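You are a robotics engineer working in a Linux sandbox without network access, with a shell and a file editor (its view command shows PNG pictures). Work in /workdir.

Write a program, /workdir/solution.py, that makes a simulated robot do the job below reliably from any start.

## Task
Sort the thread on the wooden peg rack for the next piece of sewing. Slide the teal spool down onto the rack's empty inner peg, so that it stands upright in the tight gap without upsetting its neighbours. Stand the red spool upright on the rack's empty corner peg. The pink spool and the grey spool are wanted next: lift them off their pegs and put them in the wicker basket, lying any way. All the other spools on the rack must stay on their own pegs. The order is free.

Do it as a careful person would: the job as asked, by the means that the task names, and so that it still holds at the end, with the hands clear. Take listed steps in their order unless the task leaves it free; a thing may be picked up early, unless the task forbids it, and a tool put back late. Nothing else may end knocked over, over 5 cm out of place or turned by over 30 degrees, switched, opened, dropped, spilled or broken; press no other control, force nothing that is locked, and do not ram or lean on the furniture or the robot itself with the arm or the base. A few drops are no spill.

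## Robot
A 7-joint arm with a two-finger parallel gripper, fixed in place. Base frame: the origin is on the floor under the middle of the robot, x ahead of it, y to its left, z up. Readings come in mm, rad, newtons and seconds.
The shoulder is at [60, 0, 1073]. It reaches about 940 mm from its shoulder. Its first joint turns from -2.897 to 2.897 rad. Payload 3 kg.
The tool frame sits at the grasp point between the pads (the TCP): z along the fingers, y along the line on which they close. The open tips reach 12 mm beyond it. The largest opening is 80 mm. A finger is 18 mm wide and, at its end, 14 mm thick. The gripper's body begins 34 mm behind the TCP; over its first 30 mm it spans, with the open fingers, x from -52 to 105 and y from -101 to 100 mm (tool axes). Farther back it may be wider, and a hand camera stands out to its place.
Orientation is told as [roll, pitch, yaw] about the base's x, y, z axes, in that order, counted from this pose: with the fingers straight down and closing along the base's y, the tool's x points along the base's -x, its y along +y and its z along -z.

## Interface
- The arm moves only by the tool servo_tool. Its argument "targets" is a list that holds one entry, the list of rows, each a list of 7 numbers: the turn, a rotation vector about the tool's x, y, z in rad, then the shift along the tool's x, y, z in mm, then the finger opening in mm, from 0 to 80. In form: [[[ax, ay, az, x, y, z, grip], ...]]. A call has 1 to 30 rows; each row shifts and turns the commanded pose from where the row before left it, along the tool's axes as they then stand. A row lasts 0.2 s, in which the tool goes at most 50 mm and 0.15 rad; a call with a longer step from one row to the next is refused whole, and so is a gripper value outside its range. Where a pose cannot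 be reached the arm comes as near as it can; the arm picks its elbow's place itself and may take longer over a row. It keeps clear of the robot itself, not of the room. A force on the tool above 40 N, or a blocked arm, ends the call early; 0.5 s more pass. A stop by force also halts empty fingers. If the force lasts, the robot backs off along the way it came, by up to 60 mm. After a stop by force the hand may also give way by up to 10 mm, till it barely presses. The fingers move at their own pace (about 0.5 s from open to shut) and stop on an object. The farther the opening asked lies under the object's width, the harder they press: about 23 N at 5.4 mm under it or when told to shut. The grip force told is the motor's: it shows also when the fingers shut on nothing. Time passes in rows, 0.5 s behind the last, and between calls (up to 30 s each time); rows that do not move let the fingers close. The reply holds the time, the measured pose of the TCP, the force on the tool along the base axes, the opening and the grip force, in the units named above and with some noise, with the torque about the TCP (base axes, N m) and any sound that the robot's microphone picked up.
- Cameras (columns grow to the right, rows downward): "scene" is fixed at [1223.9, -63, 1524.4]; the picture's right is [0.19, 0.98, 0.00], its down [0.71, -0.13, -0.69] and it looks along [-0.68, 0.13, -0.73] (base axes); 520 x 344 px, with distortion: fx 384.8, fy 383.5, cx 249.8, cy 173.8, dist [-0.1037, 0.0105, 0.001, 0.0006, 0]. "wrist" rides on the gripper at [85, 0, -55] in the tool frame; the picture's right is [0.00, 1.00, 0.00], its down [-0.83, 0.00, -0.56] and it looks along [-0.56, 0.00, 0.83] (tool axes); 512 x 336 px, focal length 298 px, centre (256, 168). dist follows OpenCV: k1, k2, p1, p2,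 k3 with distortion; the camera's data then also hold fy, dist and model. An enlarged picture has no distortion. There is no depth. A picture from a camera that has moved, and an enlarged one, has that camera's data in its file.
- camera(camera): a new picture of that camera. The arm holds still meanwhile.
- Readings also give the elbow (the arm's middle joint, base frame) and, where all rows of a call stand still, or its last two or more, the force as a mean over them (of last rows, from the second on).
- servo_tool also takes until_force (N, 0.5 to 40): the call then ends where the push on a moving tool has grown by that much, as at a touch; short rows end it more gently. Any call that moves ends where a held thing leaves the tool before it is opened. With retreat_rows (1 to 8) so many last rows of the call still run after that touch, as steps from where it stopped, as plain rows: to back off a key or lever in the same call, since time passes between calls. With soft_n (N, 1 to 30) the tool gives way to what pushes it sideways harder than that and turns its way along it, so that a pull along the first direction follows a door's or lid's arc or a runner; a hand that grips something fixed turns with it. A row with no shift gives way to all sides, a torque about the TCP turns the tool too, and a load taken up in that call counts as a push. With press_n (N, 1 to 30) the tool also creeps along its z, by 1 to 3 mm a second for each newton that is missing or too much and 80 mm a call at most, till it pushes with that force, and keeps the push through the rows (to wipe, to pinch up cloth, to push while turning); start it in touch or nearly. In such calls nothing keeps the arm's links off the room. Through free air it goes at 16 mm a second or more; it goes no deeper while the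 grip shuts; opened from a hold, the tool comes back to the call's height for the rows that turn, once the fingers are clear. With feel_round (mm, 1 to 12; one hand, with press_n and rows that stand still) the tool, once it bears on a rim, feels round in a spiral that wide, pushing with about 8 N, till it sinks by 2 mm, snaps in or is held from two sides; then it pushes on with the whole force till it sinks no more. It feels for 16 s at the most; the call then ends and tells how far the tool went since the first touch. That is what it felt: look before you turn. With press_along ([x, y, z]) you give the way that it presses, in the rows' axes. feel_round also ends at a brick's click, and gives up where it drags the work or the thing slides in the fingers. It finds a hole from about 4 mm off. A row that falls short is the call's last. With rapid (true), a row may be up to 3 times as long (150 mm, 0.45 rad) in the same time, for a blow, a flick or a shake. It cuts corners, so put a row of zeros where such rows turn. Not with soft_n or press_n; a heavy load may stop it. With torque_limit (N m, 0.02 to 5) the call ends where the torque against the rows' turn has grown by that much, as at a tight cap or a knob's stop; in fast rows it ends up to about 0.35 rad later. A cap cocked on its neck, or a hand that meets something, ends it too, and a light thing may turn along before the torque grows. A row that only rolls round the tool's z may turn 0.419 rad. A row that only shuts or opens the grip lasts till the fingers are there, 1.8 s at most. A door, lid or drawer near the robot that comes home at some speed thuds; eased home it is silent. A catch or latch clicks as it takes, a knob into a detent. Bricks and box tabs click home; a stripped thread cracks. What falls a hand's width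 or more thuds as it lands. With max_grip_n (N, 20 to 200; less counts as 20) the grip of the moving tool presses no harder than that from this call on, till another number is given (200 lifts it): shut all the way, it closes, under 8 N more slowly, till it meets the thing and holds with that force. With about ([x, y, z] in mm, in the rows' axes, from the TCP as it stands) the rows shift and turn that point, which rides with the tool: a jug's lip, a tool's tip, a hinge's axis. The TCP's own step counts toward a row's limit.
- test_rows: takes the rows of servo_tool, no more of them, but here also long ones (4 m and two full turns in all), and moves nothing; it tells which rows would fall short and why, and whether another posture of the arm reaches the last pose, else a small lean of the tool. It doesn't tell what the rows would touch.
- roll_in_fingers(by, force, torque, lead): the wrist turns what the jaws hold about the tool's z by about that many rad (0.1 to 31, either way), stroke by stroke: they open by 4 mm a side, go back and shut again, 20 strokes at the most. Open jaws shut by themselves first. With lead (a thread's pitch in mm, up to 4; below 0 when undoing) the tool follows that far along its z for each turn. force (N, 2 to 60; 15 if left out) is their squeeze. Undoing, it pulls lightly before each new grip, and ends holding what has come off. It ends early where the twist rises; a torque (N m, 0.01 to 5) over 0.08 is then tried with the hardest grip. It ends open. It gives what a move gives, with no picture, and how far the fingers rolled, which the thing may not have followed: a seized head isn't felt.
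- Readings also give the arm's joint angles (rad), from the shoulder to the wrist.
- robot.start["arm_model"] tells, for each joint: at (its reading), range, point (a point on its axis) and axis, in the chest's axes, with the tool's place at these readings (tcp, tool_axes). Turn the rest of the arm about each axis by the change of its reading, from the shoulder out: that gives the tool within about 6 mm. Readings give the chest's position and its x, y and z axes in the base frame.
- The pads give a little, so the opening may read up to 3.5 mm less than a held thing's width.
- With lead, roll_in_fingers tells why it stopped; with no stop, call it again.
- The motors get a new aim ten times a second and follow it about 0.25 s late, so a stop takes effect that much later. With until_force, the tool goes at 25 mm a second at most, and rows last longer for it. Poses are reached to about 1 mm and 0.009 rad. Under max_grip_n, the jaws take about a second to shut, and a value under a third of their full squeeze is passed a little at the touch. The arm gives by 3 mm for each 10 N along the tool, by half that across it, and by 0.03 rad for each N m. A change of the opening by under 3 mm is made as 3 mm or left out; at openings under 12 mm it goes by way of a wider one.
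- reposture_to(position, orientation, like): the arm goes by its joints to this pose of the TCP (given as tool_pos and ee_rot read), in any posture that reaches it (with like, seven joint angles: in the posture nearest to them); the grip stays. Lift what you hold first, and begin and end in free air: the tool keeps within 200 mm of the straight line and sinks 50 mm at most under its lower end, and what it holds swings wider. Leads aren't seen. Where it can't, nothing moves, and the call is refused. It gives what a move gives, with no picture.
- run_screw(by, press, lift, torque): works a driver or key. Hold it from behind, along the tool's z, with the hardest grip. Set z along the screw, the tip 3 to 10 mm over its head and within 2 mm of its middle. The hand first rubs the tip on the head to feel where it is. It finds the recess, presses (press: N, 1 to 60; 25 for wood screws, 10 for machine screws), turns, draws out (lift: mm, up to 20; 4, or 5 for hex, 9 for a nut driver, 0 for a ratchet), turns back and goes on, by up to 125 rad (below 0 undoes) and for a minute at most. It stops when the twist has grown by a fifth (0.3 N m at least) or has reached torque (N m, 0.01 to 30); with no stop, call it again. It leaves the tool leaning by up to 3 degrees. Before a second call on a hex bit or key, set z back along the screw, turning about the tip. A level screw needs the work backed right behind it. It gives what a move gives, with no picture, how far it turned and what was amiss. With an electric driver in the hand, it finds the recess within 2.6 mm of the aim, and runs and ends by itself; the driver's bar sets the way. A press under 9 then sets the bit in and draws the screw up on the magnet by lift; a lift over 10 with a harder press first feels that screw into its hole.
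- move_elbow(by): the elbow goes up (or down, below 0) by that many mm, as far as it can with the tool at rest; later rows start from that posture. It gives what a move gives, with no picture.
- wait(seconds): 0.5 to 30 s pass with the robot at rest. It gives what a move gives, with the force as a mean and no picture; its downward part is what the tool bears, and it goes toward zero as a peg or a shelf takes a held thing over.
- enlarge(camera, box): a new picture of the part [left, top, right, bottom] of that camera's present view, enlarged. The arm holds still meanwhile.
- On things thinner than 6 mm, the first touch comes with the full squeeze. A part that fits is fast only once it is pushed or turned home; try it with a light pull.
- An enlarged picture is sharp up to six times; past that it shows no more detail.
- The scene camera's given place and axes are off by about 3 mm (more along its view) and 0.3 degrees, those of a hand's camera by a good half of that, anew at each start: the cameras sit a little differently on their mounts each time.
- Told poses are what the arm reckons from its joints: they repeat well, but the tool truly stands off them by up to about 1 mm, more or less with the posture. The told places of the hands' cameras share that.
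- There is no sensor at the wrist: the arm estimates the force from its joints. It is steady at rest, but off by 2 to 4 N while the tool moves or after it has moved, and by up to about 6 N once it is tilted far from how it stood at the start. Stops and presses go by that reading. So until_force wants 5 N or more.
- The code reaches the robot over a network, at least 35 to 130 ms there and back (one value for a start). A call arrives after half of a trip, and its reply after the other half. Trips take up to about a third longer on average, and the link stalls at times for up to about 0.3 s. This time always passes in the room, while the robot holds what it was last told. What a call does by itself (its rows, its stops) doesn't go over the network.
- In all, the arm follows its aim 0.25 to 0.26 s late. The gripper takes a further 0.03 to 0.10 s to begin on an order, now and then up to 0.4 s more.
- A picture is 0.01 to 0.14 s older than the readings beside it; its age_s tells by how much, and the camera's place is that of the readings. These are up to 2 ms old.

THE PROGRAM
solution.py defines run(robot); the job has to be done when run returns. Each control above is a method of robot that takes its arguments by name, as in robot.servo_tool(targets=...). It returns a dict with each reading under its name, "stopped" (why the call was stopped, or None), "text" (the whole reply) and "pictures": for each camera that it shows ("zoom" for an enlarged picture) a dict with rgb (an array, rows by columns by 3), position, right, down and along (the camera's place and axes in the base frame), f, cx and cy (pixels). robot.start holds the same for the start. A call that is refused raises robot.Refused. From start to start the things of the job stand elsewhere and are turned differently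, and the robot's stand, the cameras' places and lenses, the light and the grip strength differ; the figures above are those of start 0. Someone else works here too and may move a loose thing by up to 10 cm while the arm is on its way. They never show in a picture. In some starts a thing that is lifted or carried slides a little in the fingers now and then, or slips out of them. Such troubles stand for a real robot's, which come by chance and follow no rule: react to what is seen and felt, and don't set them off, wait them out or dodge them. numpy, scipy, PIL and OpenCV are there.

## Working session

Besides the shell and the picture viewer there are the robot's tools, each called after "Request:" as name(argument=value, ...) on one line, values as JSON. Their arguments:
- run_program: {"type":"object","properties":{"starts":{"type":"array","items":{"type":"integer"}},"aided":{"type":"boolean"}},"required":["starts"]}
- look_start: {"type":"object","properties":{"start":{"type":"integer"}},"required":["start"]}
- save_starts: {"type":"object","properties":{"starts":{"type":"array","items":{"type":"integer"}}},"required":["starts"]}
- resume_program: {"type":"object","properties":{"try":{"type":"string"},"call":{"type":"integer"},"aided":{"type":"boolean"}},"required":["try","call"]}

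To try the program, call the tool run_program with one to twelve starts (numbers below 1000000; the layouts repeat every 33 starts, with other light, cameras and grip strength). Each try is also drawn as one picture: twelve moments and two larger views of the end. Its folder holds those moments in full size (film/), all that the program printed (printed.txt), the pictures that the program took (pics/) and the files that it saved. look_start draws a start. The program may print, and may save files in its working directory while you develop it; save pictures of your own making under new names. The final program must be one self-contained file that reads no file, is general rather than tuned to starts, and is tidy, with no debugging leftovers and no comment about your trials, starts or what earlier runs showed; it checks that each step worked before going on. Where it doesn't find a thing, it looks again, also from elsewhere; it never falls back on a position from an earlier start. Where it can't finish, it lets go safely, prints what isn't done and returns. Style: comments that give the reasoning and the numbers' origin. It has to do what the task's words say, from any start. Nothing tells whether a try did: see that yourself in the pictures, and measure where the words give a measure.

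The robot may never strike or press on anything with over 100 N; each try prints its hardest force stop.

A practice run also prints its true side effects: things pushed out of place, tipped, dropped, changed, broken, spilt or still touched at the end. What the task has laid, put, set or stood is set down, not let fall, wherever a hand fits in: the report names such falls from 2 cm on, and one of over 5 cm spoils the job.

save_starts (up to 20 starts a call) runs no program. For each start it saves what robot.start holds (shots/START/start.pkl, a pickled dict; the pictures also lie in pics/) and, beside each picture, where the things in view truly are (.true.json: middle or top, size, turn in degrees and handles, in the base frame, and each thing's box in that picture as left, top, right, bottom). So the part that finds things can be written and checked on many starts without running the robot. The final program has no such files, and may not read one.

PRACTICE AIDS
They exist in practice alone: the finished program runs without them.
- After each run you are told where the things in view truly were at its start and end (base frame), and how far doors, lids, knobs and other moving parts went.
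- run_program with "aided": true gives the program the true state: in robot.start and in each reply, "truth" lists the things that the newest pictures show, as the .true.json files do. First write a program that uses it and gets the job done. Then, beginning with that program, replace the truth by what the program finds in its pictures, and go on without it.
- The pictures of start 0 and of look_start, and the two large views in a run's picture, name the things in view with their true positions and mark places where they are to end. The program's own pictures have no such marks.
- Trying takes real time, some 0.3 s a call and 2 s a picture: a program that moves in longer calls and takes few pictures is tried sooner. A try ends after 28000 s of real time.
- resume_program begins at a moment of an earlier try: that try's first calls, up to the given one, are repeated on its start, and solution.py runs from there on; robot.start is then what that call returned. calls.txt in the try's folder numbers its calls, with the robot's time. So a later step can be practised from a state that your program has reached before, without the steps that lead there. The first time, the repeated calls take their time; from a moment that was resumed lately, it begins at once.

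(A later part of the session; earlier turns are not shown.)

```bash
cd /workdir; wc -l src/*; cat dev/build.sh; cat src/a_base.py src/b_vision.py
```

```text
  155 src/a_base.py
  343 src/b_vision.py
  145 src/c_fit.py
  201 src/d_arm.py
  131 src/e_world.py
  232 src/f_plan.py
  313 src/g_eyes.py
  226 src/h_job.py
 1746 total
#!/bin/bash
# usage: build.sh [final | extra dev files]
cd /workdir
python3 - "$@" <<'P'
import glob,sys
s='\n\n\n'.join(open(f).read().strip('\n') for f in sorted(glob.glob('src/*.py')))+'\n'
open('dev/core.py','w').write(s)
if sys.argv[1:]!=['final']:
    s+=open('dev/wrap.py').read()+''.join(open(f).read() for f in sys.argv[1:])
compile(s,'solution.py','exec'); open('solution.py','w').write(s); print(len(s.split('\n')),'lines')
P
"""Sorts the thread spools on the peg rack.

The teal spool goes onto the empty inner peg, the red one onto the empty corner peg, and the
pink and grey ones from their pegs into the basket. Each spool is handled in a loop of "find it,
plan, move it, look at the result", so a spool that is moved, slides or falls is simply found again.

Lengths are in mm and angles in rad; places are in the base frame unless told otherwise.
"""
import functools
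import itertools
from collections import namedtuple

import cv2
import numpy as np
from scipy import ndimage
from scipy.optimize import least_squares
from scipy.spatial.transform import Rotation

# ------------------------------------------------------------------------------------------------
# Sizes of the things, as measured. Where they stand is found anew in every run.
# ------------------------------------------------------------------------------------------------
TABLE_Z = 750.0
SPOOL_R, SPOOL_H = 12.0, 48.0
FACE_R, THREAD_R, BORE_R = 11.5, 11.55, 3.3     # the white discs at both ends are bevelled
# Where thread meets white in a picture, as (distance from the middle, radius): the near disc
# overhangs the thread, while at the far one the thread is seen to round off.
NEAR_SEAM, FAR_SEAM = (21.45, 12.0), (20.8, 10.9)
BOARD_HALF, BOARD_Z = np.array([125.0, 48.0]), TABLE_Z + 14
PEG_R, PEG_TOP = 2.5, BOARD_Z + 38
PEGS = np.array([(x, y) for y in (-23, 23) for x in range(-100, 101, 40)], float)   # rack's frame
CORNER_PEGS = {0, 5, 6, 11}
RACK_TOP = BOARD_Z + SPOOL_H
BASKET_HALF, BASKET_CORNER = np.array([158.0, 102.0]), 32.0     # the rim's outer outline
BASKET_FLOOR, BASKET_RIM = TABLE_Z + 8, TABLE_Z + 100
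BASKET_WALL, BASKET_TAPER = 12.0, 0.12  # the rim's width; the wall comes in by 0.12 mm per mm down

# Thread colours in percent of the white of a spool's end. Only their direction in RGB is used,
# so "grey" stands for black and white thread too; brightness tells those three apart.
THREADS = {"teal": (12, 27, 33), "red": (42, 12, 14), "pink": (62, 35, 44), "grey": (40, 39, 39),
           "purple": (29, 17, 35), "orange": (66, 34, 15), "brown": (34, 23, 17),
           "blue": (14, 19, 34), "green": (17, 30, 16), "yellow": (69, 55, 13)}

FOR_PEGS, FOR_BASKET = ("teal", "red"), ("pink", "grey")

UP = np.array([0.0, 0.0, 1.0])

# A spool's axis points to its labelled end, which is the top.
Spool = namedtuple("Spool", "centre axis")


def standing(xy, support):
    return Spool(np.array([xy[0], xy[1], support + SPOOL_H / 2]), UP)


def is_on_end(spool):
    return abs(spool.axis[2]) > np.cos(np.radians(10))


def is_upright(spool):
    return is_on_end(spool) and spool.axis[2] > 0


def pointing(spool, direction):
    """The spool with that end taken as its top which points more nearly this way."""
    return Spool(spool.centre, spool.axis * np.where(spool.axis @ direction < 0, -1, 1)[..., None])


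def norm(v):
    return np.linalg.norm(v, axis=-1)


def unit(v):
    v = np.asarray(v, float)
    return v / np.maximum(norm(v), 1e-9)[..., None]


def across(axis):
    """Two unit vectors at right angles to an axis and to each other."""
    return np.linalg.svd(axis[None])[2][1:]


def wrap(angle):
    return (angle + np.pi) % (2 * np.pi) - np.pi


def flat(angle):
    """Level unit vectors that point along these azimuths."""
    return np.stack([np.cos(angle), np.sin(angle), np.zeros_like(angle)], -1)


def azimuth(v):
    return np.arctan2(v[..., 1], v[..., 0])


def at_height(xy, z):
    xy = np.asarray(xy, float)[..., :2]
    return np.concatenate([xy, np.broadcast_to(z, xy.shape[:-1])[..., None]], -1)


def grid(xs, ys):
    return np.stack(np.meshgrid(xs, ys), -1).reshape(-1, 2).astype(float)


def turned(xy, angle):
    c, s = np.cos(angle), np.sin(angle)
    return np.stack([c * xy[..., 0] - s * xy[..., 1], s * xy[..., 0] + c * xy[..., 1]], -1)


def to_base(frame, xy):
    """A frame is (x, y, yaw) on the table."""
    return frame[..., :2] + turned(np.asarray(xy, float), frame[..., 2])


def to_frame(frame, xy):
    return turned(np.asarray(xy, float)[..., :2] - frame[:2], -frame[2])


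def beyond(a, b):
    """Signed distance from a right-angled edge, given how far a point is beyond its two faces."""
    return np.hypot(np.maximum(a, 0), np.maximum(b, 0)) + np.minimum(np.maximum(a, b), 0)


def outside_box(xy, half, corner=0.0):
    q = np.abs(xy) - half + corner
    return beyond(q[..., 0], q[..., 1]) - corner


def outside_spool(points, spool):
    d = points - spool.centre
    along = d @ spool.axis
    return beyond(norm(d - along[..., None] * spool.axis) - SPOOL_R, np.abs(along) - SPOOL_H / 2)


def spool_points(spool, spokes=12):
    """Points on a spool's sides and in the middle of its ends."""
    ring = SPOOL_R * flat(np.arange(spokes) * 2 * np.pi / spokes)[:, :2] @ across(spool.axis)
    spine = spool.centre + np.linspace(-SPOOL_H / 2, SPOOL_H / 2, 5)[:, None] * spool.axis
    return (spine[:, None] + np.vstack([ring, np.zeros(3)])).reshape(-1, 3)


def maximise(score, start, spread, rounds=8, draws=300):
    """Cross-entropy search; score takes many guesses at once. Returns the best and its score."""
    rng = np.random.default_rng(0)
    best, mean, spread = np.array(start, float), np.array(start, float), np.array(spread, float)
    guesses = mean + spread * rng.standard_normal((draws, len(mean)))
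    for _ in range(rounds):
        guesses[0] = best
        values = score(guesses)
        elite = guesses[np.argsort(-values)[:max(draws // 12, 10)]]
        best, mean = elite[0], elite.mean(0)
        covariance = 1.5 * np.cov(elite.T) + np.diag((0.01 * spread) ** 2)
        guesses = rng.multivariate_normal(mean, covariance, draws)
    return best, values.max()


# ------------------------------------------------------------------------------------------------
# Pictures
# ------------------------------------------------------------------------------------------------
class View:
    """A picture with its camera. The correction is a shift and a turn in the camera's own axes."""

    def __init__(self, picture, correction=np.zeros(6)):
        self.rgb = np.asarray(picture["rgb"], np.float32)
        self.light = (self.rgb.min(axis=2) + self.rgb.mean(axis=2)) / 2    # high only for white
        self.size = np.array(self.rgb.shape[1::-1])
        self.hidden = np.zeros(self.light.shape, bool)
        self.f = np.array([picture["f"], picture.get("fy", picture["f"])], float)
        self.c = np.array([picture["cx"], picture["cy"]], float) - 0.5     # to pixel indices
        self.dist = None if picture.get("dist") is None else np.array(picture["dist"], float)
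        u, _, vt = np.linalg.svd(np.array([picture[k] for k in ("right", "down", "along")]).T)
        self.told = np.array(picture["position"], float), u @ vt
        self.correct(correction)

    def correct(self, correction):
        position, axes = self.told
        self.position = position + axes @ correction[:3]
        self.axes = axes @ Rotation.from_rotvec(correction[3:6]).as_matrix()

    def project(self, points):
        q = (points - self.position) @ self.axes
        x, y = (q[..., i] / np.maximum(q[..., 2], 1e-3) for i in (0, 1))
        if self.dist is not None:
            k1, k2, p1, p2, k3 = self.dist
            r2 = np.minimum(x * x + y * y, 1.5)     # the lens model folds back far outside the view
            gain = 1 + r2 * (k1 + r2 * (k2 + r2 * k3))
            x, y = (x * gain + 2 * p1 * x * y + p2 * (r2 + 2 * x * x),
                    y * gain + p1 * (r2 + 2 * y * y) + 2 * p2 * x * y)
        return np.clip(np.stack([x, y], -1) * self.f + self.c, -9999, 9999)

    def on_plane(self, pixels, z):
        """Where the rays through these pixels meet a level plane."""
        n = (np.reshape(pixels, (-1, 2)) - self.c) / self.f
        if self.dist is not None and len(n):
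            n = cv2.undistortPoints(n[:, None], np.eye(3), self.dist)[:, 0]
        rays = np.c_[n, np.ones(len(n))] @ self.axes.T
        reach = (z - self.position[2]) / np.minimum(rays[:, 2:], -0.05)
        xy = (self.position + rays * reach)[:, :2]
        return xy[0] if np.shape(pixels) == (2,) else xy

    def sample(self, points, image):
        """The image's values at these points; NaN outside the picture."""
        uv = self.project(points).astype(np.float32)
        shape = uv.shape[:-1]
        uv = uv.reshape(-1, shape[-1], 2)
        values = cv2.remap(image, uv[..., 0], uv[..., 1], cv2.INTER_LINEAR,
                           borderMode=cv2.BORDER_CONSTANT, borderValue=(np.nan,) * 4)
        return values.reshape(shape + image.shape[2:])

    def covered(self, things):
        """The part of the picture that is covered by convex things, each given by points."""
        mask = np.zeros(self.light.shape, np.uint8)
        for points in things:
            if np.all((points - self.position) @ self.axes[:, 2] > 0):
                cv2.fillConvexPoly(mask, cv2.convexHull(self.project(points).astype(np.int32)), 1)
        return cv2.dilate(mask, np.ones((5, 5))) > 0

    def masked(self, image):
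        image = np.array(image, np.float32)
        image[self.hidden] = np.nan
        return image

    def sees(self, points):
        return np.isfinite(self.sample(np.atleast_2d(points), self.masked(self.light)))

    def pixel_size(self, point):
        return norm(point - self.position) / self.f[0]

    def log_colour(self, blur):
        return np.log(cv2.GaussianBlur(self.rgb, (0, 0), blur) + 4)     # + 4 tames noise in the dark

    def plan_grid(self, z, step):
        """Points on a level plane that cover the picture, as far as the arm could reach."""
        pixels = grid(*(np.linspace(0, n - 1, 5) for n in self.size))
        xy = np.clip(self.on_plane(pixels, z), -1050, 1050)
        axes = (np.arange(low, high + step, step) for low, high in zip(xy.min(0), xy.max(0)))
        return at_height(np.stack(np.meshgrid(*axes), -1), z)


def peaks(score, least, spacing, most):
    """Indices of the highest local maxima of a map."""
    found = (score == cv2.dilate(score, np.ones((spacing, spacing)))) & (score > least)
    return sorted(zip(*np.nonzero(found)), key=lambda index: -score[index])[:most]


# ------------------------------------------------------------------------------------------------
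# Standing spools: a white disc with a dark bore
# ------------------------------------------------------------------------------------------------
End = namedtuple("End", "pixel white")      # the bore's middle, and the colour of the disc


def end_candidates(view, z):
    """Places on a level plane that look like a white ring, darker inside and around."""
    step = 1.5
    places = view.plan_grid(z, step)
    plan = view.sample(places, view.light)
    radius = np.hypot(*np.mgrid[-12:13, -12:13]) * step

    def ring(inner, outer):
        kernel = np.clip(np.minimum(outer - radius, radius - inner) / step + 0.5, 0, 1)
        return cv2.filter2D(np.nan_to_num(plan), -1, kernel / kernel.sum())

    bore, face, around = ring(-step, 2.5), ring(5.5, 10), ring(13.5, 16.5)
    score = np.minimum(face - bore, 1.5 * (face - around)) / (face + 20) * np.isfinite(plan)
    found = peaks(score, 0.1, 9, 60)
    return np.array([places[index][:2] for index in found]).reshape(-1, 2)


def steepest(slopes, offsets):
    """Where each row of slopes is highest, to a fraction of a step; NaN if that is out of view."""
    rows = np.arange(len(slopes))
    index = np.clip(np.nan_to_num(slopes, nan=np.inf).argmax(1), 1, len(offsets) - 2)
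    a, b, c = (slopes[rows, index + k] for k in (-1, 0, 1))
    fraction = np.clip(0.5 * (a - c) / np.minimum(a - 2 * b + c, -1e-6), -1, 1)
    return offsets[index] + fraction * (offsets[1] - offsets[0])


def fit_circle(points, noise):
    """The middle and radius of a circle through the points, and the share of them that lie on it."""
    circle, weights = np.r_[points.mean(0), BORE_R], np.ones(len(points))
    for _ in range(8):
        slope = np.c_[unit(points - circle[:2]), np.ones(len(points))] * weights[:, None]
        miss = norm(points - circle[:2]) - circle[2]
        circle += np.linalg.lstsq(slope, miss * weights, rcond=None)[0]
        miss = norm(points - circle[:2]) - circle[2]
        weights = 1 / (1 + (miss / noise) ** 2)
    return circle[:2], circle[2], np.mean(np.abs(miss) < 2 * noise)


def measure_end(view, xy, z):
    """Measures the spool end near xy by the edge of its bore. None if it is not one."""
    spokes = flat(np.linspace(0, 2 * np.pi, 48, endpoint=False))[:, :2]
    radii = np.arange(0, 9.5, 0.1)
    near_bore, on_face = (radii > 1.2) & (radii < 5.8), radii > 5.5
    pixel_size = view.pixel_size(at_height(xy, z))
    light, centre = view.masked(view.light), xy
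    for _ in range(3):
        points = at_height(centre + spokes[:, None] * radii[:, None], z)
        profiles = view.sample(points, light)
        slopes = ndimage.gaussian_filter1d(profiles, max(6 * pixel_size, 1.5), axis=1, order=1)
        edge = centre + spokes * steepest(slopes[:, near_bore], radii[near_bore])[:, None]
        if np.isnan(edge).any():
            return None
        centre, radius, roundness = fit_circle(edge, max(0.15, 0.3 * pixel_size))
        if norm(centre - xy) > 4:
            return None
    face = np.nanmedian(profiles[:, on_face], axis=1)
    dark_bore = profiles[:, radii < 2].mean() < 0.72 * np.median(face)
    even_face = np.percentile(face, 15) > 0.55 * np.median(face)     # a shadow may cross it
    # Blur only narrows a bore. One that looks too wide is nearer, as on top of another spool.
    if not (roundness > 0.7 and radius < 1.2 * BORE_R and dark_bore and even_face):
        return None
    white = np.nanmedian(view.sample(points[:, on_face], view.rgb), axis=(0, 1))
    return End(view.project(at_height(centre, z)), white)


def find_ends(view, z):
    """All spool ends that show at about this height."""
    ends = []
    for xy in end_candidates(view, z):
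        end = measure_end(view, xy, z)
        if end and all(norm(end.pixel - other.pixel) > 3 for other in ends):
            ends.append(end)
    return ends


def thread_samples(view, spool, others):
    """Colours on the part of a standing spool's thread that shows in a picture."""
    top = spool.centre + UP * SPOOL_H / 2
    sight = view.position - top
    # The upper part of the thread is the least shaded by neighbours.
    angles, depths = grid(azimuth(sight) + np.linspace(-0.7, 0.7, 7), range(9, 23, 2)).T
    points = top + THREAD_R * flat(angles) - UP * depths[:, None]
    # From straight above the thread is only a glossy sliver.
    clear = view.sees(points) & (norm(sight[:2]) > 0.25 * sight[2])
    rays = points[:, None] + unit(view.position - points)[:, None] * np.arange(4, 70, 4)[:, None]
    for other in others:
        if other is not spool:
            clear &= outside_spool(rays, other).min(1) > 1.5
    return view.sample(points, view.rgb)[clear]


def name_spools(colours):
    """Which of these thread colours, by peg, are the pink and the grey one."""
    def gap(peg, name):
        return norm(unit(colours[peg]) - unit(THREADS[name]))

    def all_like(name):
        return [peg for peg in colours if min(THREADS, key=lambda other: gap(peg, other)) == name]

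    # Black, grey and white thread are all neutral. Black is under half as bright as grey, and grey
    # is the darker one of the other two.
    light = [peg for peg in all_like("grey") if colours[peg].mean() > 0.6 * np.mean(THREADS["grey"])]
    pegs = {"pink": min(all_like("pink"), key=lambda peg: gap(peg, "pink"), default=None),
            "grey": min(light, key=lambda peg: colours[peg].mean(), default=None)}
    return {peg: name for name, peg in pegs.items() if peg is not None}


# ------------------------------------------------------------------------------------------------
# The rack: a lattice of spool ends
# ------------------------------------------------------------------------------------------------
def match_pegs(rack, tops, tolerance):
    """Pairs (index of a top, index of its peg)."""
    gaps = norm(tops[:, None] - to_base(rack, PEGS))
    return [(i, int(row.argmin())) for i, row in enumerate(gaps) if row.min() < tolerance]


def align_rack(rack, tops, pairs):
    """The rack's frame fitted to the paired tops; the old yaw counts as much as a 20 mm lever."""
    seen, pegs = tops[[i for i, _ in pairs]], PEGS[[peg for _, peg in pairs]]
    a, b = turned(pegs - pegs.mean(0), rack[2]), seen - seen.mean(0)
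    yaw = rack[2] + np.arctan2(np.sum(a[:, 0] * b[:, 1] - a[:, 1] * b[:, 0]), np.sum(a * b) + 400)
    return np.r_[seen.mean(0) - turned(pegs.mean(0), yaw), yaw]


def find_rack(tops, tolerance, pegs=slice(None)):
    """The frame of the lattice with most tops on these pegs, its y away from the robot. Or None."""
    best, best_score = None, 0
    for i, j in zip(*np.nonzero(np.abs(norm(tops[:, None] - tops) - 80) < tolerance)):
        yaw = azimuth(tops[j] - tops[i])       # two tops, two pegs apart in one row
        if flat(yaw + np.pi / 2)[:2] @ tops[i] < 0:
            continue
        racks = np.c_[tops[i] - turned(PEGS, yaw), np.full(len(PEGS), yaw)]
        gaps = norm(to_base(racks[:, None], PEGS[pegs])[:, :, None] - tops).min(2)
        scores = np.clip(1 - (gaps / (1.5 * tolerance)) ** 2, 0, None).sum(1)
        if scores.max() > best_score:
            best, best_score = racks[scores.argmax()], scores.max()
    if best_score < 5:      # fewer spools could be a chance pattern
        return None
    return align_rack(best, tops, match_pegs(best, tops, 1.5 * tolerance))


def spot_rack(view):
    """The rack's rough frame, searched for all over a picture. None if it is not in it."""
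    return find_rack(end_candidates(view, RACK_TOP), 5)


def refit_rack(view, rack, pegs):
    """The rack's frame from the bores on these pegs, if it has moved by 3 mm at most. Else None.

    The height of the tops is fitted too, so that an error in the camera's height does no harm.
    """
    ends = {peg: measure_end(view, to_base(rack, PEGS[peg]), RACK_TOP) for peg in pegs}
    pegs = [peg for peg in pegs if ends[peg]]
    if not pegs:
        return None
    pixels = np.array([ends[peg].pixel for peg in pegs])

    def misses(x):
        errors = view.on_plane(pixels, RACK_TOP + x[3]) - to_base(x[:3], PEGS[pegs])
        return np.r_[errors.ravel() / 0.2, wrap(x[2] - rack[2]) / 0.02, x[3] / 1.5]

    return least_squares(misses, np.r_[rack, 0], x_scale="jac", loss="soft_l1").x[:3]


def calibrate(rack, sightings):
    """The wrist camera's mounting error and the rack's frame, from the lattice seen from all round.

    A sighting is a view and its ends by peg. Each view may also be off by itself, since
    the arm's told pose is off by up to a millimetre, depending on its posture.
    """
    def misses(x):
        errors = [x[:3] / 2.5, x[3:6] / 0.004, x[9:] / 0.5]       # the stated tolerances
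        for (view, ends), shift in zip(sightings, x[9:].reshape(-1, 3)):
            view.correct(x[:6])
            seen = view.on_plane([end.pixel for end in ends.values()], RACK_TOP + shift[2]) + shift[:2]
            errors.append((seen - to_base(x[6:9], PEGS[list(ends)])).ravel() / 0.2)
        return np.concatenate(errors)

    start = np.r_[np.zeros(6), rack, np.zeros(3 * len(sightings))]
    x = least_squares(misses, start, x_scale="jac", loss="soft_l1", f_scale=2.0).x
    misses(x)       # leaves the views corrected
    return x[:6], x[6:9]


# ------------------------------------------------------------------------------------------------
# The basket: warm in colour against the blue table, and rough against the brown floor
# ------------------------------------------------------------------------------------------------
def warmth(view, blur):
    colour = view.log_colour(blur)
    return colour[..., 0] - colour[..., 2]


def spot_basket(view):
    """The basket's rough frame, searched for all over a picture. None if it is not in it."""
    step = 6.0
    places = view.plan_grid(BASKET_RIM - 25, step)     # a side view shows the walls as well as the rim
    fine, coarse = (view.log_colour(blur)[..., 0] for blur in (0.7, 2.5))
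    roughness = cv2.GaussianBlur(np.minimum(np.abs(fine - coarse), 0.12), (0, 0), 2.5)
    warm = warmth(view, 2.0)
    warm -= np.percentile(warm, 5)      # the table is the coolest large thing, whatever the cast
    wicker = np.clip((warm - 0.3) / 0.25, 0, 1) * np.clip((roughness - 0.015) / 0.025, 0, 1)
    plan = np.nan_to_num(view.sample(places, view.masked(wicker)), nan=0.25)
    offsets = np.stack(np.meshgrid(*[np.arange(-38, 39) * step] * 2), -1)
    best, best_score = None, 0.35
    for yaw in np.radians(np.arange(0, 180, 6)):
        out = outside_box(turned(offsets, -yaw), BASKET_HALF, BASKET_CORNER)
        inside, around = out < 0, (out > 10) & (out < 40)
        score = cv2.filter2D(plan, -1, inside / inside.sum() - 0.7 * around / around.sum(),
                             borderType=cv2.BORDER_CONSTANT)
        index = np.unravel_index(score.argmax(), score.shape)
        if score[index] > best_score:
            best, best_score = np.r_[places[index][:2], yaw], score[index]
    return best


def rim_outline():
    """Points along the straight parts of the rim's outer edge, and their outward normals."""
    points, normals = [], []
    for axis in (0, 1):
        extent = BASKET_HALF[1 - axis] - BASKET_CORNER
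        for sign in (-1, 1):
            for along in np.arange(-extent, extent + 1, 7):
                points.append(np.roll([sign * BASKET_HALF[axis], along], axis))
                normals.append(np.roll([sign, 0.0], axis))
    return np.array(points), np.array(normals)


def fit_basket(view, basket):
    """Fits the rim's outline in a picture from above. None unless it shows well on three sides."""
    points, normals = rim_outline()
    z = BASKET_RIM - BASKET_WALL / 2
    for reach, spread in ((16, (20, 20, 0.12)), (8, (6, 6, 0.04)), (3, (2, 2, 0.01))):
        blur = max(0.4 * reach / view.pixel_size(at_height(basket, z)), 0.8)
        image = view.masked(warmth(view, blur))

        def contrast(frames):
            inner, outer = (view.sample(at_height(to_base(frames[:, None], points + k * normals), z),
                                        image) for k in (-reach, reach))
            return np.clip(inner - outer, -0.1, 0.4)

        # Points out of view count as a weak edge, so the fit neither seeks nor shuns them.
        basket, _ = maximise(lambda frames: np.nan_to_num(contrast(frames), nan=0.12).mean(1),
                             basket, spread, rounds=6)
    sharp = np.nan_to_num(contrast(basket[None])[0]) > 0.1
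    sides = sum(np.sum(sharp[(normals == n).all(1)]) >= 7 for n in np.unique(normals, axis=0))
    return basket if sides >= 3 else None
```

```bash
cd /workdir; cat src/c_fit.py
```

```text
# ------------------------------------------------------------------------------------------------
# A spool in any pose, held or fallen: fitted by its outline
# ------------------------------------------------------------------------------------------------
def unlikeness(view, name, white):
    """How far each pixel is from this thread's colour; shade and gloss account for up to about 1."""
    gap = view.log_colour(0.8) - np.log(white * THREADS[name] / 100 + 4)
    brightness = gap.mean(2)
    leeway = 0.14 + 0.3 * np.std(np.log(THREADS[name]))     # gloss pales a strong colour most
    return np.hypot(norm(gap - brightness[..., None]) / leeway, (brightness / 1.2) ** 2).astype(np.float32)


class Outline:
    """Scores spool poses in a picture, from 0 to 1, by the contrast `reach` mm across their edges."""

    def __init__(self, view, unlike, place, reach, others):
        blur = max(0.6 * reach / view.pixel_size(place), 0.7)
        colour = view.log_colour(blur)
        brightness = colour.mean(2, keepdims=True)
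        # A change of hue tells of an edge better than one of brightness, which shadows make too.
        self.colour = brightness + 4 * (colour - brightness)
        self.light = np.log(cv2.GaussianBlur(view.light, (0, 0), blur) + 4)
        self.like = cv2.GaussianBlur(np.exp(-0.5 * unlike ** 4), (0, 0), blur)
        nearer = [spool_points(other) for other in others
                  if norm(other.centre - view.position) < norm(place - view.position)]
        hidden = view.hidden | view.covered(nearer)
        self.colour[hidden] = self.light[hidden] = self.like[hidden] = np.nan
        self.view, self.reach = view, reach

    def __call__(self, centres, axes):
        centres, axes = centres[:, None], axes[:, None]
        sight = self.view.position - centres
        side = unit(np.cross(axes, sight))
        front = np.cross(side, axes)
        near = np.sign(np.sum(sight * axes, -1))        # which end faces the camera

        def sample(image, along, angle, radius):
            spokes = front * np.cos(angle)[..., None] + side * np.sin(angle)[..., None]
            points = centres + axes * np.asarray(along)[..., None] + spokes * radius
            return self.view.sample(points, image)

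        def edge(outer, inner):
            """Change across an edge less the change along it, so that a mere texture scores nothing."""
            outer, inner = sample(self.colour, *outer), sample(self.colour, *inner)
            along = np.nan_to_num(norm(np.gradient(inner, axis=1)))
            return np.tanh(2 * norm(outer - inner)) - 0.7 * np.tanh(2 * along)

        def step_up(outer, inner):
            return np.tanh(3 * (sample(self.light, *outer) - sample(self.light, *inner)))

        def average(terms):
            """What is hidden counts half, so that a fit neither seeks nor shuns it much."""
            return np.nansum(terms, 1) / np.sum(np.where(np.isnan(terms), 0.5, 1), 1)

        reach, end = self.reach, SPOOL_H / 2
        length, arc = np.linspace(-18, 18, 9), np.linspace(-1.1, 1.1, 7)
        ring = np.linspace(0, 2 * np.pi, 8, endpoint=False)
        tangent = np.arccos(THREAD_R / np.maximum(np.sum(sight * front, -1), THREAD_R))
        terms = [edge((length, angle, THREAD_R + reach), (length, angle, THREAD_R - reach))
                 for angle in (-tangent, tangent)]
        for sign, (seam, radius) in ((near, NEAR_SEAM), (-near, FAR_SEAM)):
            terms.append(step_up((sign * (seam + reach), arc, radius), (sign * (seam - reach), arc, radius)))
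        back = np.pi + arc * 1.2
        terms.append(edge((near * (end + reach), back, FACE_R + reach), (near * end, back, FACE_R - reach)))
        terms.append(step_up((near * end, ring, BORE_R + reach), (near * end, ring, max(BORE_R - reach, 0))))
        thread = sample(self.like, np.repeat(length[::2], 3), np.tile(arc[1::2], 5), THREAD_R)
        # Seen end on, the sides shrink to nothing and any round blot would do.
        aside = np.minimum(np.sum(unit(sight) * front, -1)[:, 0] / 0.4, 1)
        return average(np.concatenate(terms, 1)) * (0.25 + 0.75 * average(thread)) * aside


# (reach, spread of the centre, spread of the axis), from a rough guess down to a close picture
WIDE, ROUGH, CLOSE, FINE = (3.0, 10.0, 0.3), (2.2, 5.0, 0.15), (1.2, 2.5, 0.07), (0.5, 0.8, 0.02)


def fit_spool(views, name, white, others, spool, stages, penalty=lambda centres, axes: 0):
    """Refines a spool's pose in stages. Returns it and the score of its outline."""
    maps = [unlikeness(view, name, white) for view in views]
    for reach, shift, tilt in stages:
        outlines = [Outline(*pair, spool.centre, reach, others) for pair in zip(views, maps)]

        def poses(x):
            return spool.centre + x[..., :3], unit(spool.axis + x[..., 3:] @ across(spool.axis))

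        def score(x):
            strayed = np.maximum(norm(x[:, :3]) / shift - 4, 0)
            return (np.mean([outline(*poses(x)) for outline in outlines], 0)
                    - penalty(*poses(x)) - 0.1 * strayed)

        best, quality = maximise(score, np.zeros(5), [shift] * 3 + [tilt] * 2, rounds=10)
        spool = Spool(*poses(best))
    return spool, quality


def spot_spools(view, name, white, others, place, within):
    """What may be the named spool near a place, in any pose: (score, spool), the best first."""
    def is_wanted(point):
        # A known spool lies on the same line of sight, whatever depth was guessed for it.
        ray = point + np.c_[np.arange(-24, 25, 4)] * unit(point - view.position)
        return norm((point - place)[:2]) < within and all(
            norm(ray - other.centre).min() > SPOOL_R for other in others)

    guesses = [standing(view.on_plane(end.pixel, top), top - SPOOL_H)
               for end in find_ends(view, RACK_TOP - 7) for top in (TABLE_Z + SPOOL_H, RACK_TOP)]
    # Blobs of the thread's colour are tried standing, lying and leaning, from low down on the
    # table to high up on other spools.
    unlike = unlikeness(view, name, white)
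    like = ~(view.hidden | view.covered(map(spool_points, others))) / (1 + (unlike / 0.6) ** 2)
    size = 6 / view.pixel_size(place)
    blobs = cv2.GaussianBlur(like, (0, 0), size) - 0.9 * cv2.GaussianBlur(like, (0, 0), 2.5 * size)
    seeds = [pixel[::-1] for pixel in peaks(blobs, 0.06, int(3 * size) + 1, 60)
             if norm(view.on_plane(pixel[::-1], place[2]) - place[:2]) < within]
    azimuths = np.radians(np.arange(0, 360, 15))
    axes = np.vstack([UP, flat(azimuths[:12]), unit(flat(azimuths[::3]) + UP)])
    jitter = grid(range(-12, 13, 3), range(-12, 13, 3))
    for pixel in seeds[:12]:
        centres = np.vstack([at_height(view.on_plane(pixel, z) + jitter, z)
                             for z in TABLE_Z + np.array([12, 26, 75])])
        centres, tried = np.repeat(centres, len(axes), 0), np.tile(axes, (len(centres), 1))
        scores = Outline(view, unlike, centres[0], ROUGH[0], others)(centres, tried)
        if scores.max() > 0.2:
            guesses.append(Spool(centres[scores.argmax()], tried[scores.argmax()]))
    found = []
    fits = [fit_spool([view], name, white, others, guess, (ROUGH, CLOSE))
            for guess in guesses if is_wanted(guess.centre)]
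    for spool, score in sorted(fits, key=lambda fit: -fit[1]):
        if is_wanted(spool.centre):
            found.append((score, spool))
            others = [*others, spool]
    return found


def print_on_end(view, spool, sign):
    """How dark the finest marks on one end are, as a share of its white. None if it does not show."""
    face = spool.centre + sign * spool.axis * SPOOL_H / 2
    if unit(view.position - face) @ spool.axis * sign < 0.35:
        return None
    offsets = np.stack(np.meshgrid(*[np.arange(-11, 11, 0.15)] * 2), -1)
    plan = view.sample(face + offsets @ across(spool.axis), view.masked(view.light))
    ring = (norm(offsets) > 5.5) & (norm(offsets) < 9.5)
    if np.isnan(plan[ring]).any():
        return None
    # Closing fills in strokes of print, but leaves the edges of shadows as they are.
    plan = cv2.GaussianBlur(np.nan_to_num(plan), (0, 0), 1.0)
    filled = cv2.morphologyEx(plan, cv2.MORPH_CLOSE, np.ones((11, 11)))
    return np.percentile(1 - plan[ring] / np.maximum(filled[ring], 1), 97)
```

```bash
cd /workdir; cat src/d_arm.py src/e_world.py
```

```text
# ------------------------------------------------------------------------------------------------
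# The hand and its moves
#
# A pose is (x, y, z, heading, lean). The heading is the azimuth of the hand's camera side; a
# positive lean lifts that side. The fingers always close along a level line.
# ------------------------------------------------------------------------------------------------
SHOULDER = np.array([60.0, 0.0, 1073.0])
CAMERA, CAMERA_SIGHT = np.array([85.0, 0.0, -55.0]), np.array([-0.56, 0.0, 0.83])   # tool's frame
DOWNWARD = np.diag([-1.0, 1.0, -1.0])       # the tool's axes at a reading of zero
TIP = 12.0                                  # the fingertips, beyond the TCP
FINGER_HALF = 9.0                           # of a finger's width
TOUCH_N = 6.0                               # just over the error of the force estimate
TRAVEL_Z = 940.0                            # an empty hand at any lean clears the basket's rim


class Setback(Exception):
    """A step did not go as planned. The hand has to clear off and look again."""


def make_pose(position, heading, lean=0.0):
    """Poses from their parts, which may be arrays."""
    parts = np.broadcast_arrays(*np.moveaxis(np.asarray(position, float), -1, 0), heading, lean)
    return np.stack(parts, -1)


def raised(pose, by):
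    return pose + np.array([0, 0, by, 0, 0])


def tool_axes(poses):
    out, lean = flat(poses[..., 3]), poses[..., 4:]
    x, z = out * np.cos(lean) + UP * np.sin(lean), out * np.sin(lean) - UP * np.cos(lean)
    return np.stack([x, np.cross(z, x), z], -1)


def carried(poses, points):
    """Points of the tool's frame, in the base frame at each of these poses."""
    return poses[..., None, :3] + points @ tool_axes(poses).swapaxes(-1, -2)


def wrist_roll(poses):
    """The heading as seen from the shoulder, unwound to where the last joint has its range."""
    bearing = azimuth(poses[..., :3] - SHOULDER)
    return (poses[..., 3] - bearing - np.radians(45)) % (2 * np.pi) + np.radians(45)


def wrist_place(poses):
    """The arm's wrist lies 207 mm behind the TCP and 88 mm off the tool's axis, toward the shoulder."""
    z, out = tool_axes(poses)[..., 2], poses[..., :3] - SHOULDER
    return poses[..., :3] - 207 * z - 88 * unit(out - z * np.sum(out * z, -1, keepdims=True))


def ease(poses):
    """How well the arm reaches these poses with its elbow up, in mm or degrees to spare.

    The figures are the arm model's: an upper arm of 327 mm, a forearm of 393 mm whose axis dips by
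    another 12 degrees, and a hand that bends up from that axis by 33 degrees at most.
    """
    out, fingers = wrist_place(poses) - SHOULDER, tool_axes(poses)[..., 2]
    stretch, level = norm(out), norm(out[..., :2])
    at_wrist = np.arccos(np.clip((393 ** 2 + stretch ** 2 - 327 ** 2) / (2 * 393 * stretch), -1, 1))
    forearm_dip = np.degrees(at_wrist - np.arctan2(out[..., 2], level)) + 12
    hand_dip = np.degrees(np.arctan2(-fingers[..., 2], np.sum(fingers[..., :2] * unit(out[..., :2]), -1)))
    roll = 145 - np.abs(np.degrees(wrist_roll(poses)) - 225)
    return np.min([700 - stretch, stretch - 260, hand_dip - forearm_dip + 28, roll], axis=0)


def between(start, goal, step):
    """Poses along a straight move, at most `step` mm and 0.12 rad apart, the start left out."""
    goal = goal.copy()
    swing = azimuth(goal[:3] - SHOULDER) - azimuth(start[:3] - SHOULDER)
    goal[3] = start[3] + wrap(swing) + wrist_roll(goal) - wrist_roll(start)
    count = int(max(norm(goal[:3] - start[:3]) / step, norm(goal[3:] - start[3:]) / 0.12)) + 1
    return np.linspace(start, goal, count + 1)[1:]


def box_points(x, y, z, step):
    """Points on the faces of a box."""
    sides = [np.linspace(low, high, int((high - low) / step) + 2) for low, high in (x, y, z)]
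    points = np.stack(np.meshgrid(*sides), -1).reshape(-1, 3)
    return points[((points == points.min(0)) | (points == points.max(0))).any(1)]


def finger_points(opening, side):
    """A finger is 14 mm thick at the pad, and thickens to 26 mm at the hand's body."""
    points = box_points((-FINGER_HALF, FINGER_HALF), (0, 1), (-34, TIP), 7)
    thickness = np.interp(points[:, 2], (-34, -6), (26, 14))
    points[:, 1] = side * (opening / 2 + points[:, 1] * thickness)
    return points


# The housing, the box at its back, the camera with its bracket, and the arm's last link with its knob.
HAND_BOXES = np.array([((-25, 25), (-102, 102), (-100, -34)), ((-53, -25), (-18, 18), (-90, -36)),
                       ((73, 95), (-15, 15), (-70, -46)), ((25, 109), (-15, 15), (-100, -67)),
                       ((-50, 50), (-50, 50), (-200, -100)), ((50, 95), (-30, 30), (-160, -100))])
HAND_BODY = np.vstack([box_points(x, y, z, 14 if z[1] > -100 else 30) for x, y, z in HAND_BOXES])
# The arm turns its wrist as it likes, so the wrist's housing is taken as the underside of a ball.
WRIST_BODY = 105 * unit(at_height(grid(range(-4, 5), range(-4, 5)), -2))


def arm_points(poses, opening):
    """Points on the fingers, the hand and the wrist, at each of these poses."""
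    hand = np.vstack([HAND_BODY, finger_points(opening, -1), finger_points(opening, 1)])
    return np.concatenate([carried(poses, hand), wrist_place(poses)[..., None, :] + WRIST_BODY], -2)


def outside_hand(poses, points):
    """The least distance of these points from the hand's body, at each of these poses."""
    local = ((points - poses[:, None, :3]) @ tool_axes(poses))[:, :, None]
    return np.maximum(HAND_BOXES[..., 0] - local, local - HAND_BOXES[..., 1]).max(3).min((1, 2))


class Arm:
    """Turns poses into rows, and keeps the latest readings."""

    def __init__(self, robot):
        self.robot = robot
        self.read(robot.start)
        self.aim = self.position, self.axes     # the commanded pose, from which rows count
        self.opening = min(self.width, 80.0)

    def read(self, reply):
        self.position = np.array(reply["tool_pos"], float)
        self.axes = Rotation.from_euler("xyz", reply["ee_rot"]).as_matrix() @ DOWNWARD
        self.width = reply["grip_width"]

    @property
    def pose(self):
        x, y, z = self.axes.T
        return make_pose(self.position, np.arctan2(y[0], -y[1]), np.arctan2(x[2], -z[2]))

    @property
    def holding(self):
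        """Whether it is shut on a spool, taken any way. The pads give by up to 3.5 mm."""
        return self.opening == 0 and 2 * SPOOL_R - 5 < self.width < np.hypot(2 * SPOOL_R, SPOOL_H) + 1

    def rows(self, places):
        rows, (position, axes) = [], self.aim
        for next_position, next_axes in places:
            turn = Rotation.from_matrix(axes.T @ next_axes).as_rotvec()
            rows.append([*turn.tolist(), *((next_position - position) @ axes).tolist(),
                         float(self.opening)])
            position, axes = next_position, next_axes
        return rows

    def send(self, places, **options):
        """Moves through these (position, axes). Tells whether the arm got there unhindered."""
        for first in range(0, len(places), 30):
            batch = places[first:first + 30]
            reply = self.robot.servo_tool(targets=[self.rows(batch)], **options)
            self.read(reply)
            position, axes = batch[-1]
            twist = Rotation.from_matrix(axes.T @ self.axes).magnitude()
            if reply["stopped"] or norm(position - self.position) > 6 or twist > 0.04:
                self.aim = self.position, self.axes     # rows now count from where it stopped
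                return False
            # Half of each small miss is put down to the aim, so that none builds up.
            self.aim = (position + self.position) / 2, axes
        return True

    def follow(self, poses, **options):
        return self.send([(pose[:3], tool_axes(pose)) for pose in poses], **options)

    def shift(self, offset, step, **options):
        """Moves by an offset, without turning."""
        position, axes = self.aim
        count = int(norm(offset) / step) + 1
        return self.send([(position + offset * (k + 1) / count, axes) for k in range(count)], **options)

    def feel_down(self, z, slack=0.0):
        """Goes down slowly to a height, or up to `slack` mm lower. Tells whether it touched something.

        The force estimate gives a false alarm now and then, so an early stop has to happen twice.
        """
        for _ in range(2):
            touched = not self.shift(UP * (z - slack - self.aim[0][2]), 4, until_force=TOUCH_N)
            if self.position[2] < z + 4 or (self.opening == 0 and not self.holding):
                break
        return touched

    def jaws(self, opening):
        self.opening = float(opening)
        self.send([self.aim])

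    def route(self, pose):
        """Poses that lead to a pose: up, across and down, or straight there if it is close by."""
        start = self.pose
        corners = [raised(end, max(TRAVEL_Z - end[2], 0)) for end in (start, pose)]
        if norm(pose[:2] - start[:2]) < 15 and norm(wrap(pose[3:] - start[3:])) < 0.1:
            corners = []
        return np.vstack([between(a, b, 35) for a, b in zip([start, *corners], [*corners, pose])])

    def travel(self, pose):
        if not self.follow(self.route(pose)):
            raise Setback("the arm did not get where it was sent")

    def can_follow(self, poses):
        """Asks the robot whether the arm reaches all these poses, one after the other."""
        poses = poses[::-(len(poses) // 25 + 1)][::-1]      # few rows are allowed, but long ones
        rows = self.rows([(pose[:3], tool_axes(pose)) for pose in poses])
        return "would fall short" not in self.robot.test_rows(targets=[rows])["text"]
# ------------------------------------------------------------------------------------------------
# What stands on the table, and where the hand fits in between
# ------------------------------------------------------------------------------------------------
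CELL, MAP_HALF = 5.0, 1050.0        # the map of bare table covers all that the arm reaches
CLUTTER_TOP = TABLE_Z + 40          # taken for all small things of unknown kind; the pedal has 35


class World:
    """The rack, the basket, the spools, and where the table has been seen to be bare."""

    def __init__(self):
        self.rack = self.basket = None
        self.spools = {}            # by name if to be sorted, else by peg or as ("basket", number)
        self.table_colour = None    # in log RGB
        axis = np.arange(-MAP_HALF, MAP_HALF + 1, CELL)
        self.cells = np.stack(np.meshgrid(axis, axis, indexing="ij"), -1)
        self.bare = np.zeros(self.cells.shape[:2], bool)

    def peg(self, index):
        return to_base(self.rack, PEGS[index])

    def peg_under(self, spool):
        """The index of the peg on which a spool is seated, or None."""
        seats = at_height(to_base(self.rack, PEGS), BOARD_Z + SPOOL_H / 2)
        gaps = norm(seats - spool.centre)
        return int(gaps.argmin()) if gaps.min() < 3 and is_on_end(spool) else None

    def move_rack(self, rack):
        self.move_along([key for key, s in self.spools.items() if self.peg_under(s) is not None],
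                        self.rack, rack)
        self.rack = rack

    def move_basket(self, basket):
        basket[2] = self.basket[2] + wrap(2 * (basket[2] - self.basket[2])) / 2     # it is symmetric
        # Less is within the error of the rim's fit, while the spools in it are known better.
        if norm(to_base(basket, BASKET_HALF) - to_base(self.basket, BASKET_HALF)) > 6:
            self.move_along([key for key, s in self.spools.items() if self.in_basket(s.centre)],
                            self.basket, basket)
            self.basket = basket

    def move_along(self, keys, old, new):
        for key in keys:
            centre, axis = self.spools[key]
            self.spools[key] = Spool(at_height(to_base(new, to_frame(old, centre)), centre[2]), axis)

    def outside_basket(self, xy):
        return outside_box(to_frame(self.basket, xy), BASKET_HALF, BASKET_CORNER)

    def in_basket(self, xy):
        return self.outside_basket(xy) < -BASKET_WALL

    def from_under_rim(self, spool):
        """The level shift, if any, that brings a spool at the basket's foot out from under its rim."""
        if self.in_basket(spool.centre):
            return np.zeros(3)
        outward = unit(self.outside_basket(spool.centre + np.eye(3)) - self.outside_basket(spool.centre))
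        return outward * max(15 - self.outside_basket(spool_points(spool)).min(), 0)

    def in_front(self, places):
        """Whether a hand at these places keeps off the sewing machine, which towers behind the rack."""
        return to_frame(self.rack, places)[..., 1] < 130

    def support(self, xy):
        if outside_box(to_frame(self.rack, xy), BOARD_HALF) < 0:
            return BOARD_Z
        return BASKET_FLOOR if self.in_basket(xy) else TABLE_Z

    def free_pegs(self, name):
        """The pegs that bear no spool, or only the named one."""
        return set(range(len(PEGS))) - {self.peg_under(spool) for spool in self.others(name)}

    def staying_pegs(self):
        """The pegs of the spools that are not to be moved."""
        return [key for key in self.spools if isinstance(key, int)]

    def others(self, name):
        return [spool for key, spool in self.spools.items() if key != name]

    def note_bare(self, view):
        """Whatever stands on the table hides it there from every side, so one glimpse is enough."""
        gap = view.log_colour(1.0) - self.table_colour
        brightness = gap.mean(2)
        like_table = (norm(gap - brightness[..., None]) < 0.085) & (np.abs(brightness + 0.1) < 0.6)
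        cells = at_height(self.cells, TABLE_Z)
        near = norm(cells - view.position) < 650        # from farther off, small things blur away
        self.bare |= near & (view.sample(cells, view.masked(like_table)) > 0.8)

    def clutter(self, name):
        """A function giving the distance to all that is neither bare table nor a known thing."""
        known = np.min([gap for gap, _ in self.prisms(self.cells, None)], axis=0) < 15
        free = self.bare | known
        if name in self.spools:     # it may have hidden the table around it in every picture
            free |= norm(self.cells - self.spools[name].centre[:2]) < SPOOL_H
        free = ~ndimage.binary_opening(~free, np.ones((2, 2)))      # specks are noise
        distances = CELL * (ndimage.distance_transform_edt(free) - ndimage.distance_transform_edt(~free))
        return lambda xy: ndimage.map_coordinates(
            distances, np.moveaxis(xy[..., :2] + MAP_HALF, -1, 0) / CELL, order=1, mode="nearest")

    def prisms(self, points, name):
        """All known things but one spool, as (level distance of the points, height of the top).

        The hand comes and goes straight from above, so what is under a top does not matter.
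        """
        xy = points[..., :2]
        yield outside_box(to_frame(self.rack, xy), BOARD_HALF), BOARD_Z
        for index in self.free_pegs(name):
            yield norm(xy - self.peg(index)) - PEG_R, PEG_TOP
        for spool in self.others(name):
            half = spool.axis[:2] * SPOOL_H / 2
            offset = xy - spool.centre[:2]
            along = np.clip(offset @ half / max(half @ half, 1e-6), -1, 1)
            yield norm(offset - along[..., None] * half) - SPOOL_R, spool_points(spool)[:, 2].max()
        outside = self.outside_basket(xy)
        yield outside, BASKET_FLOOR
        for drop in (0, 50):        # the sloping wall as two steps
            half = (BASKET_WALL + BASKET_TAPER * (drop + 50)) / 2
            yield np.abs(outside + half) - half, BASKET_RIM - drop

    def clearance(self, points, name):
        """The least distance of each set of points from the table and all known things but one."""
        z = points[..., 2]
        gaps = z - TABLE_Z
        for gap, top in self.prisms(points, name):
            gaps = np.minimum(gaps, beyond(gap, z - top))
        return gaps.min(-1)

    def exposure(self, xy, name, clutter):
        """Grows near other things and the table's edge, where a falling spool would do harm."""
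        gaps = [gap for gap, top in self.prisms(xy, name) if top > BASKET_FLOOR]
        near = np.exp(-np.maximum(gaps, 0) / 25).sum(0)
        return near + 4 * np.exp(-np.maximum(clutter(xy), 0) / 35)
```

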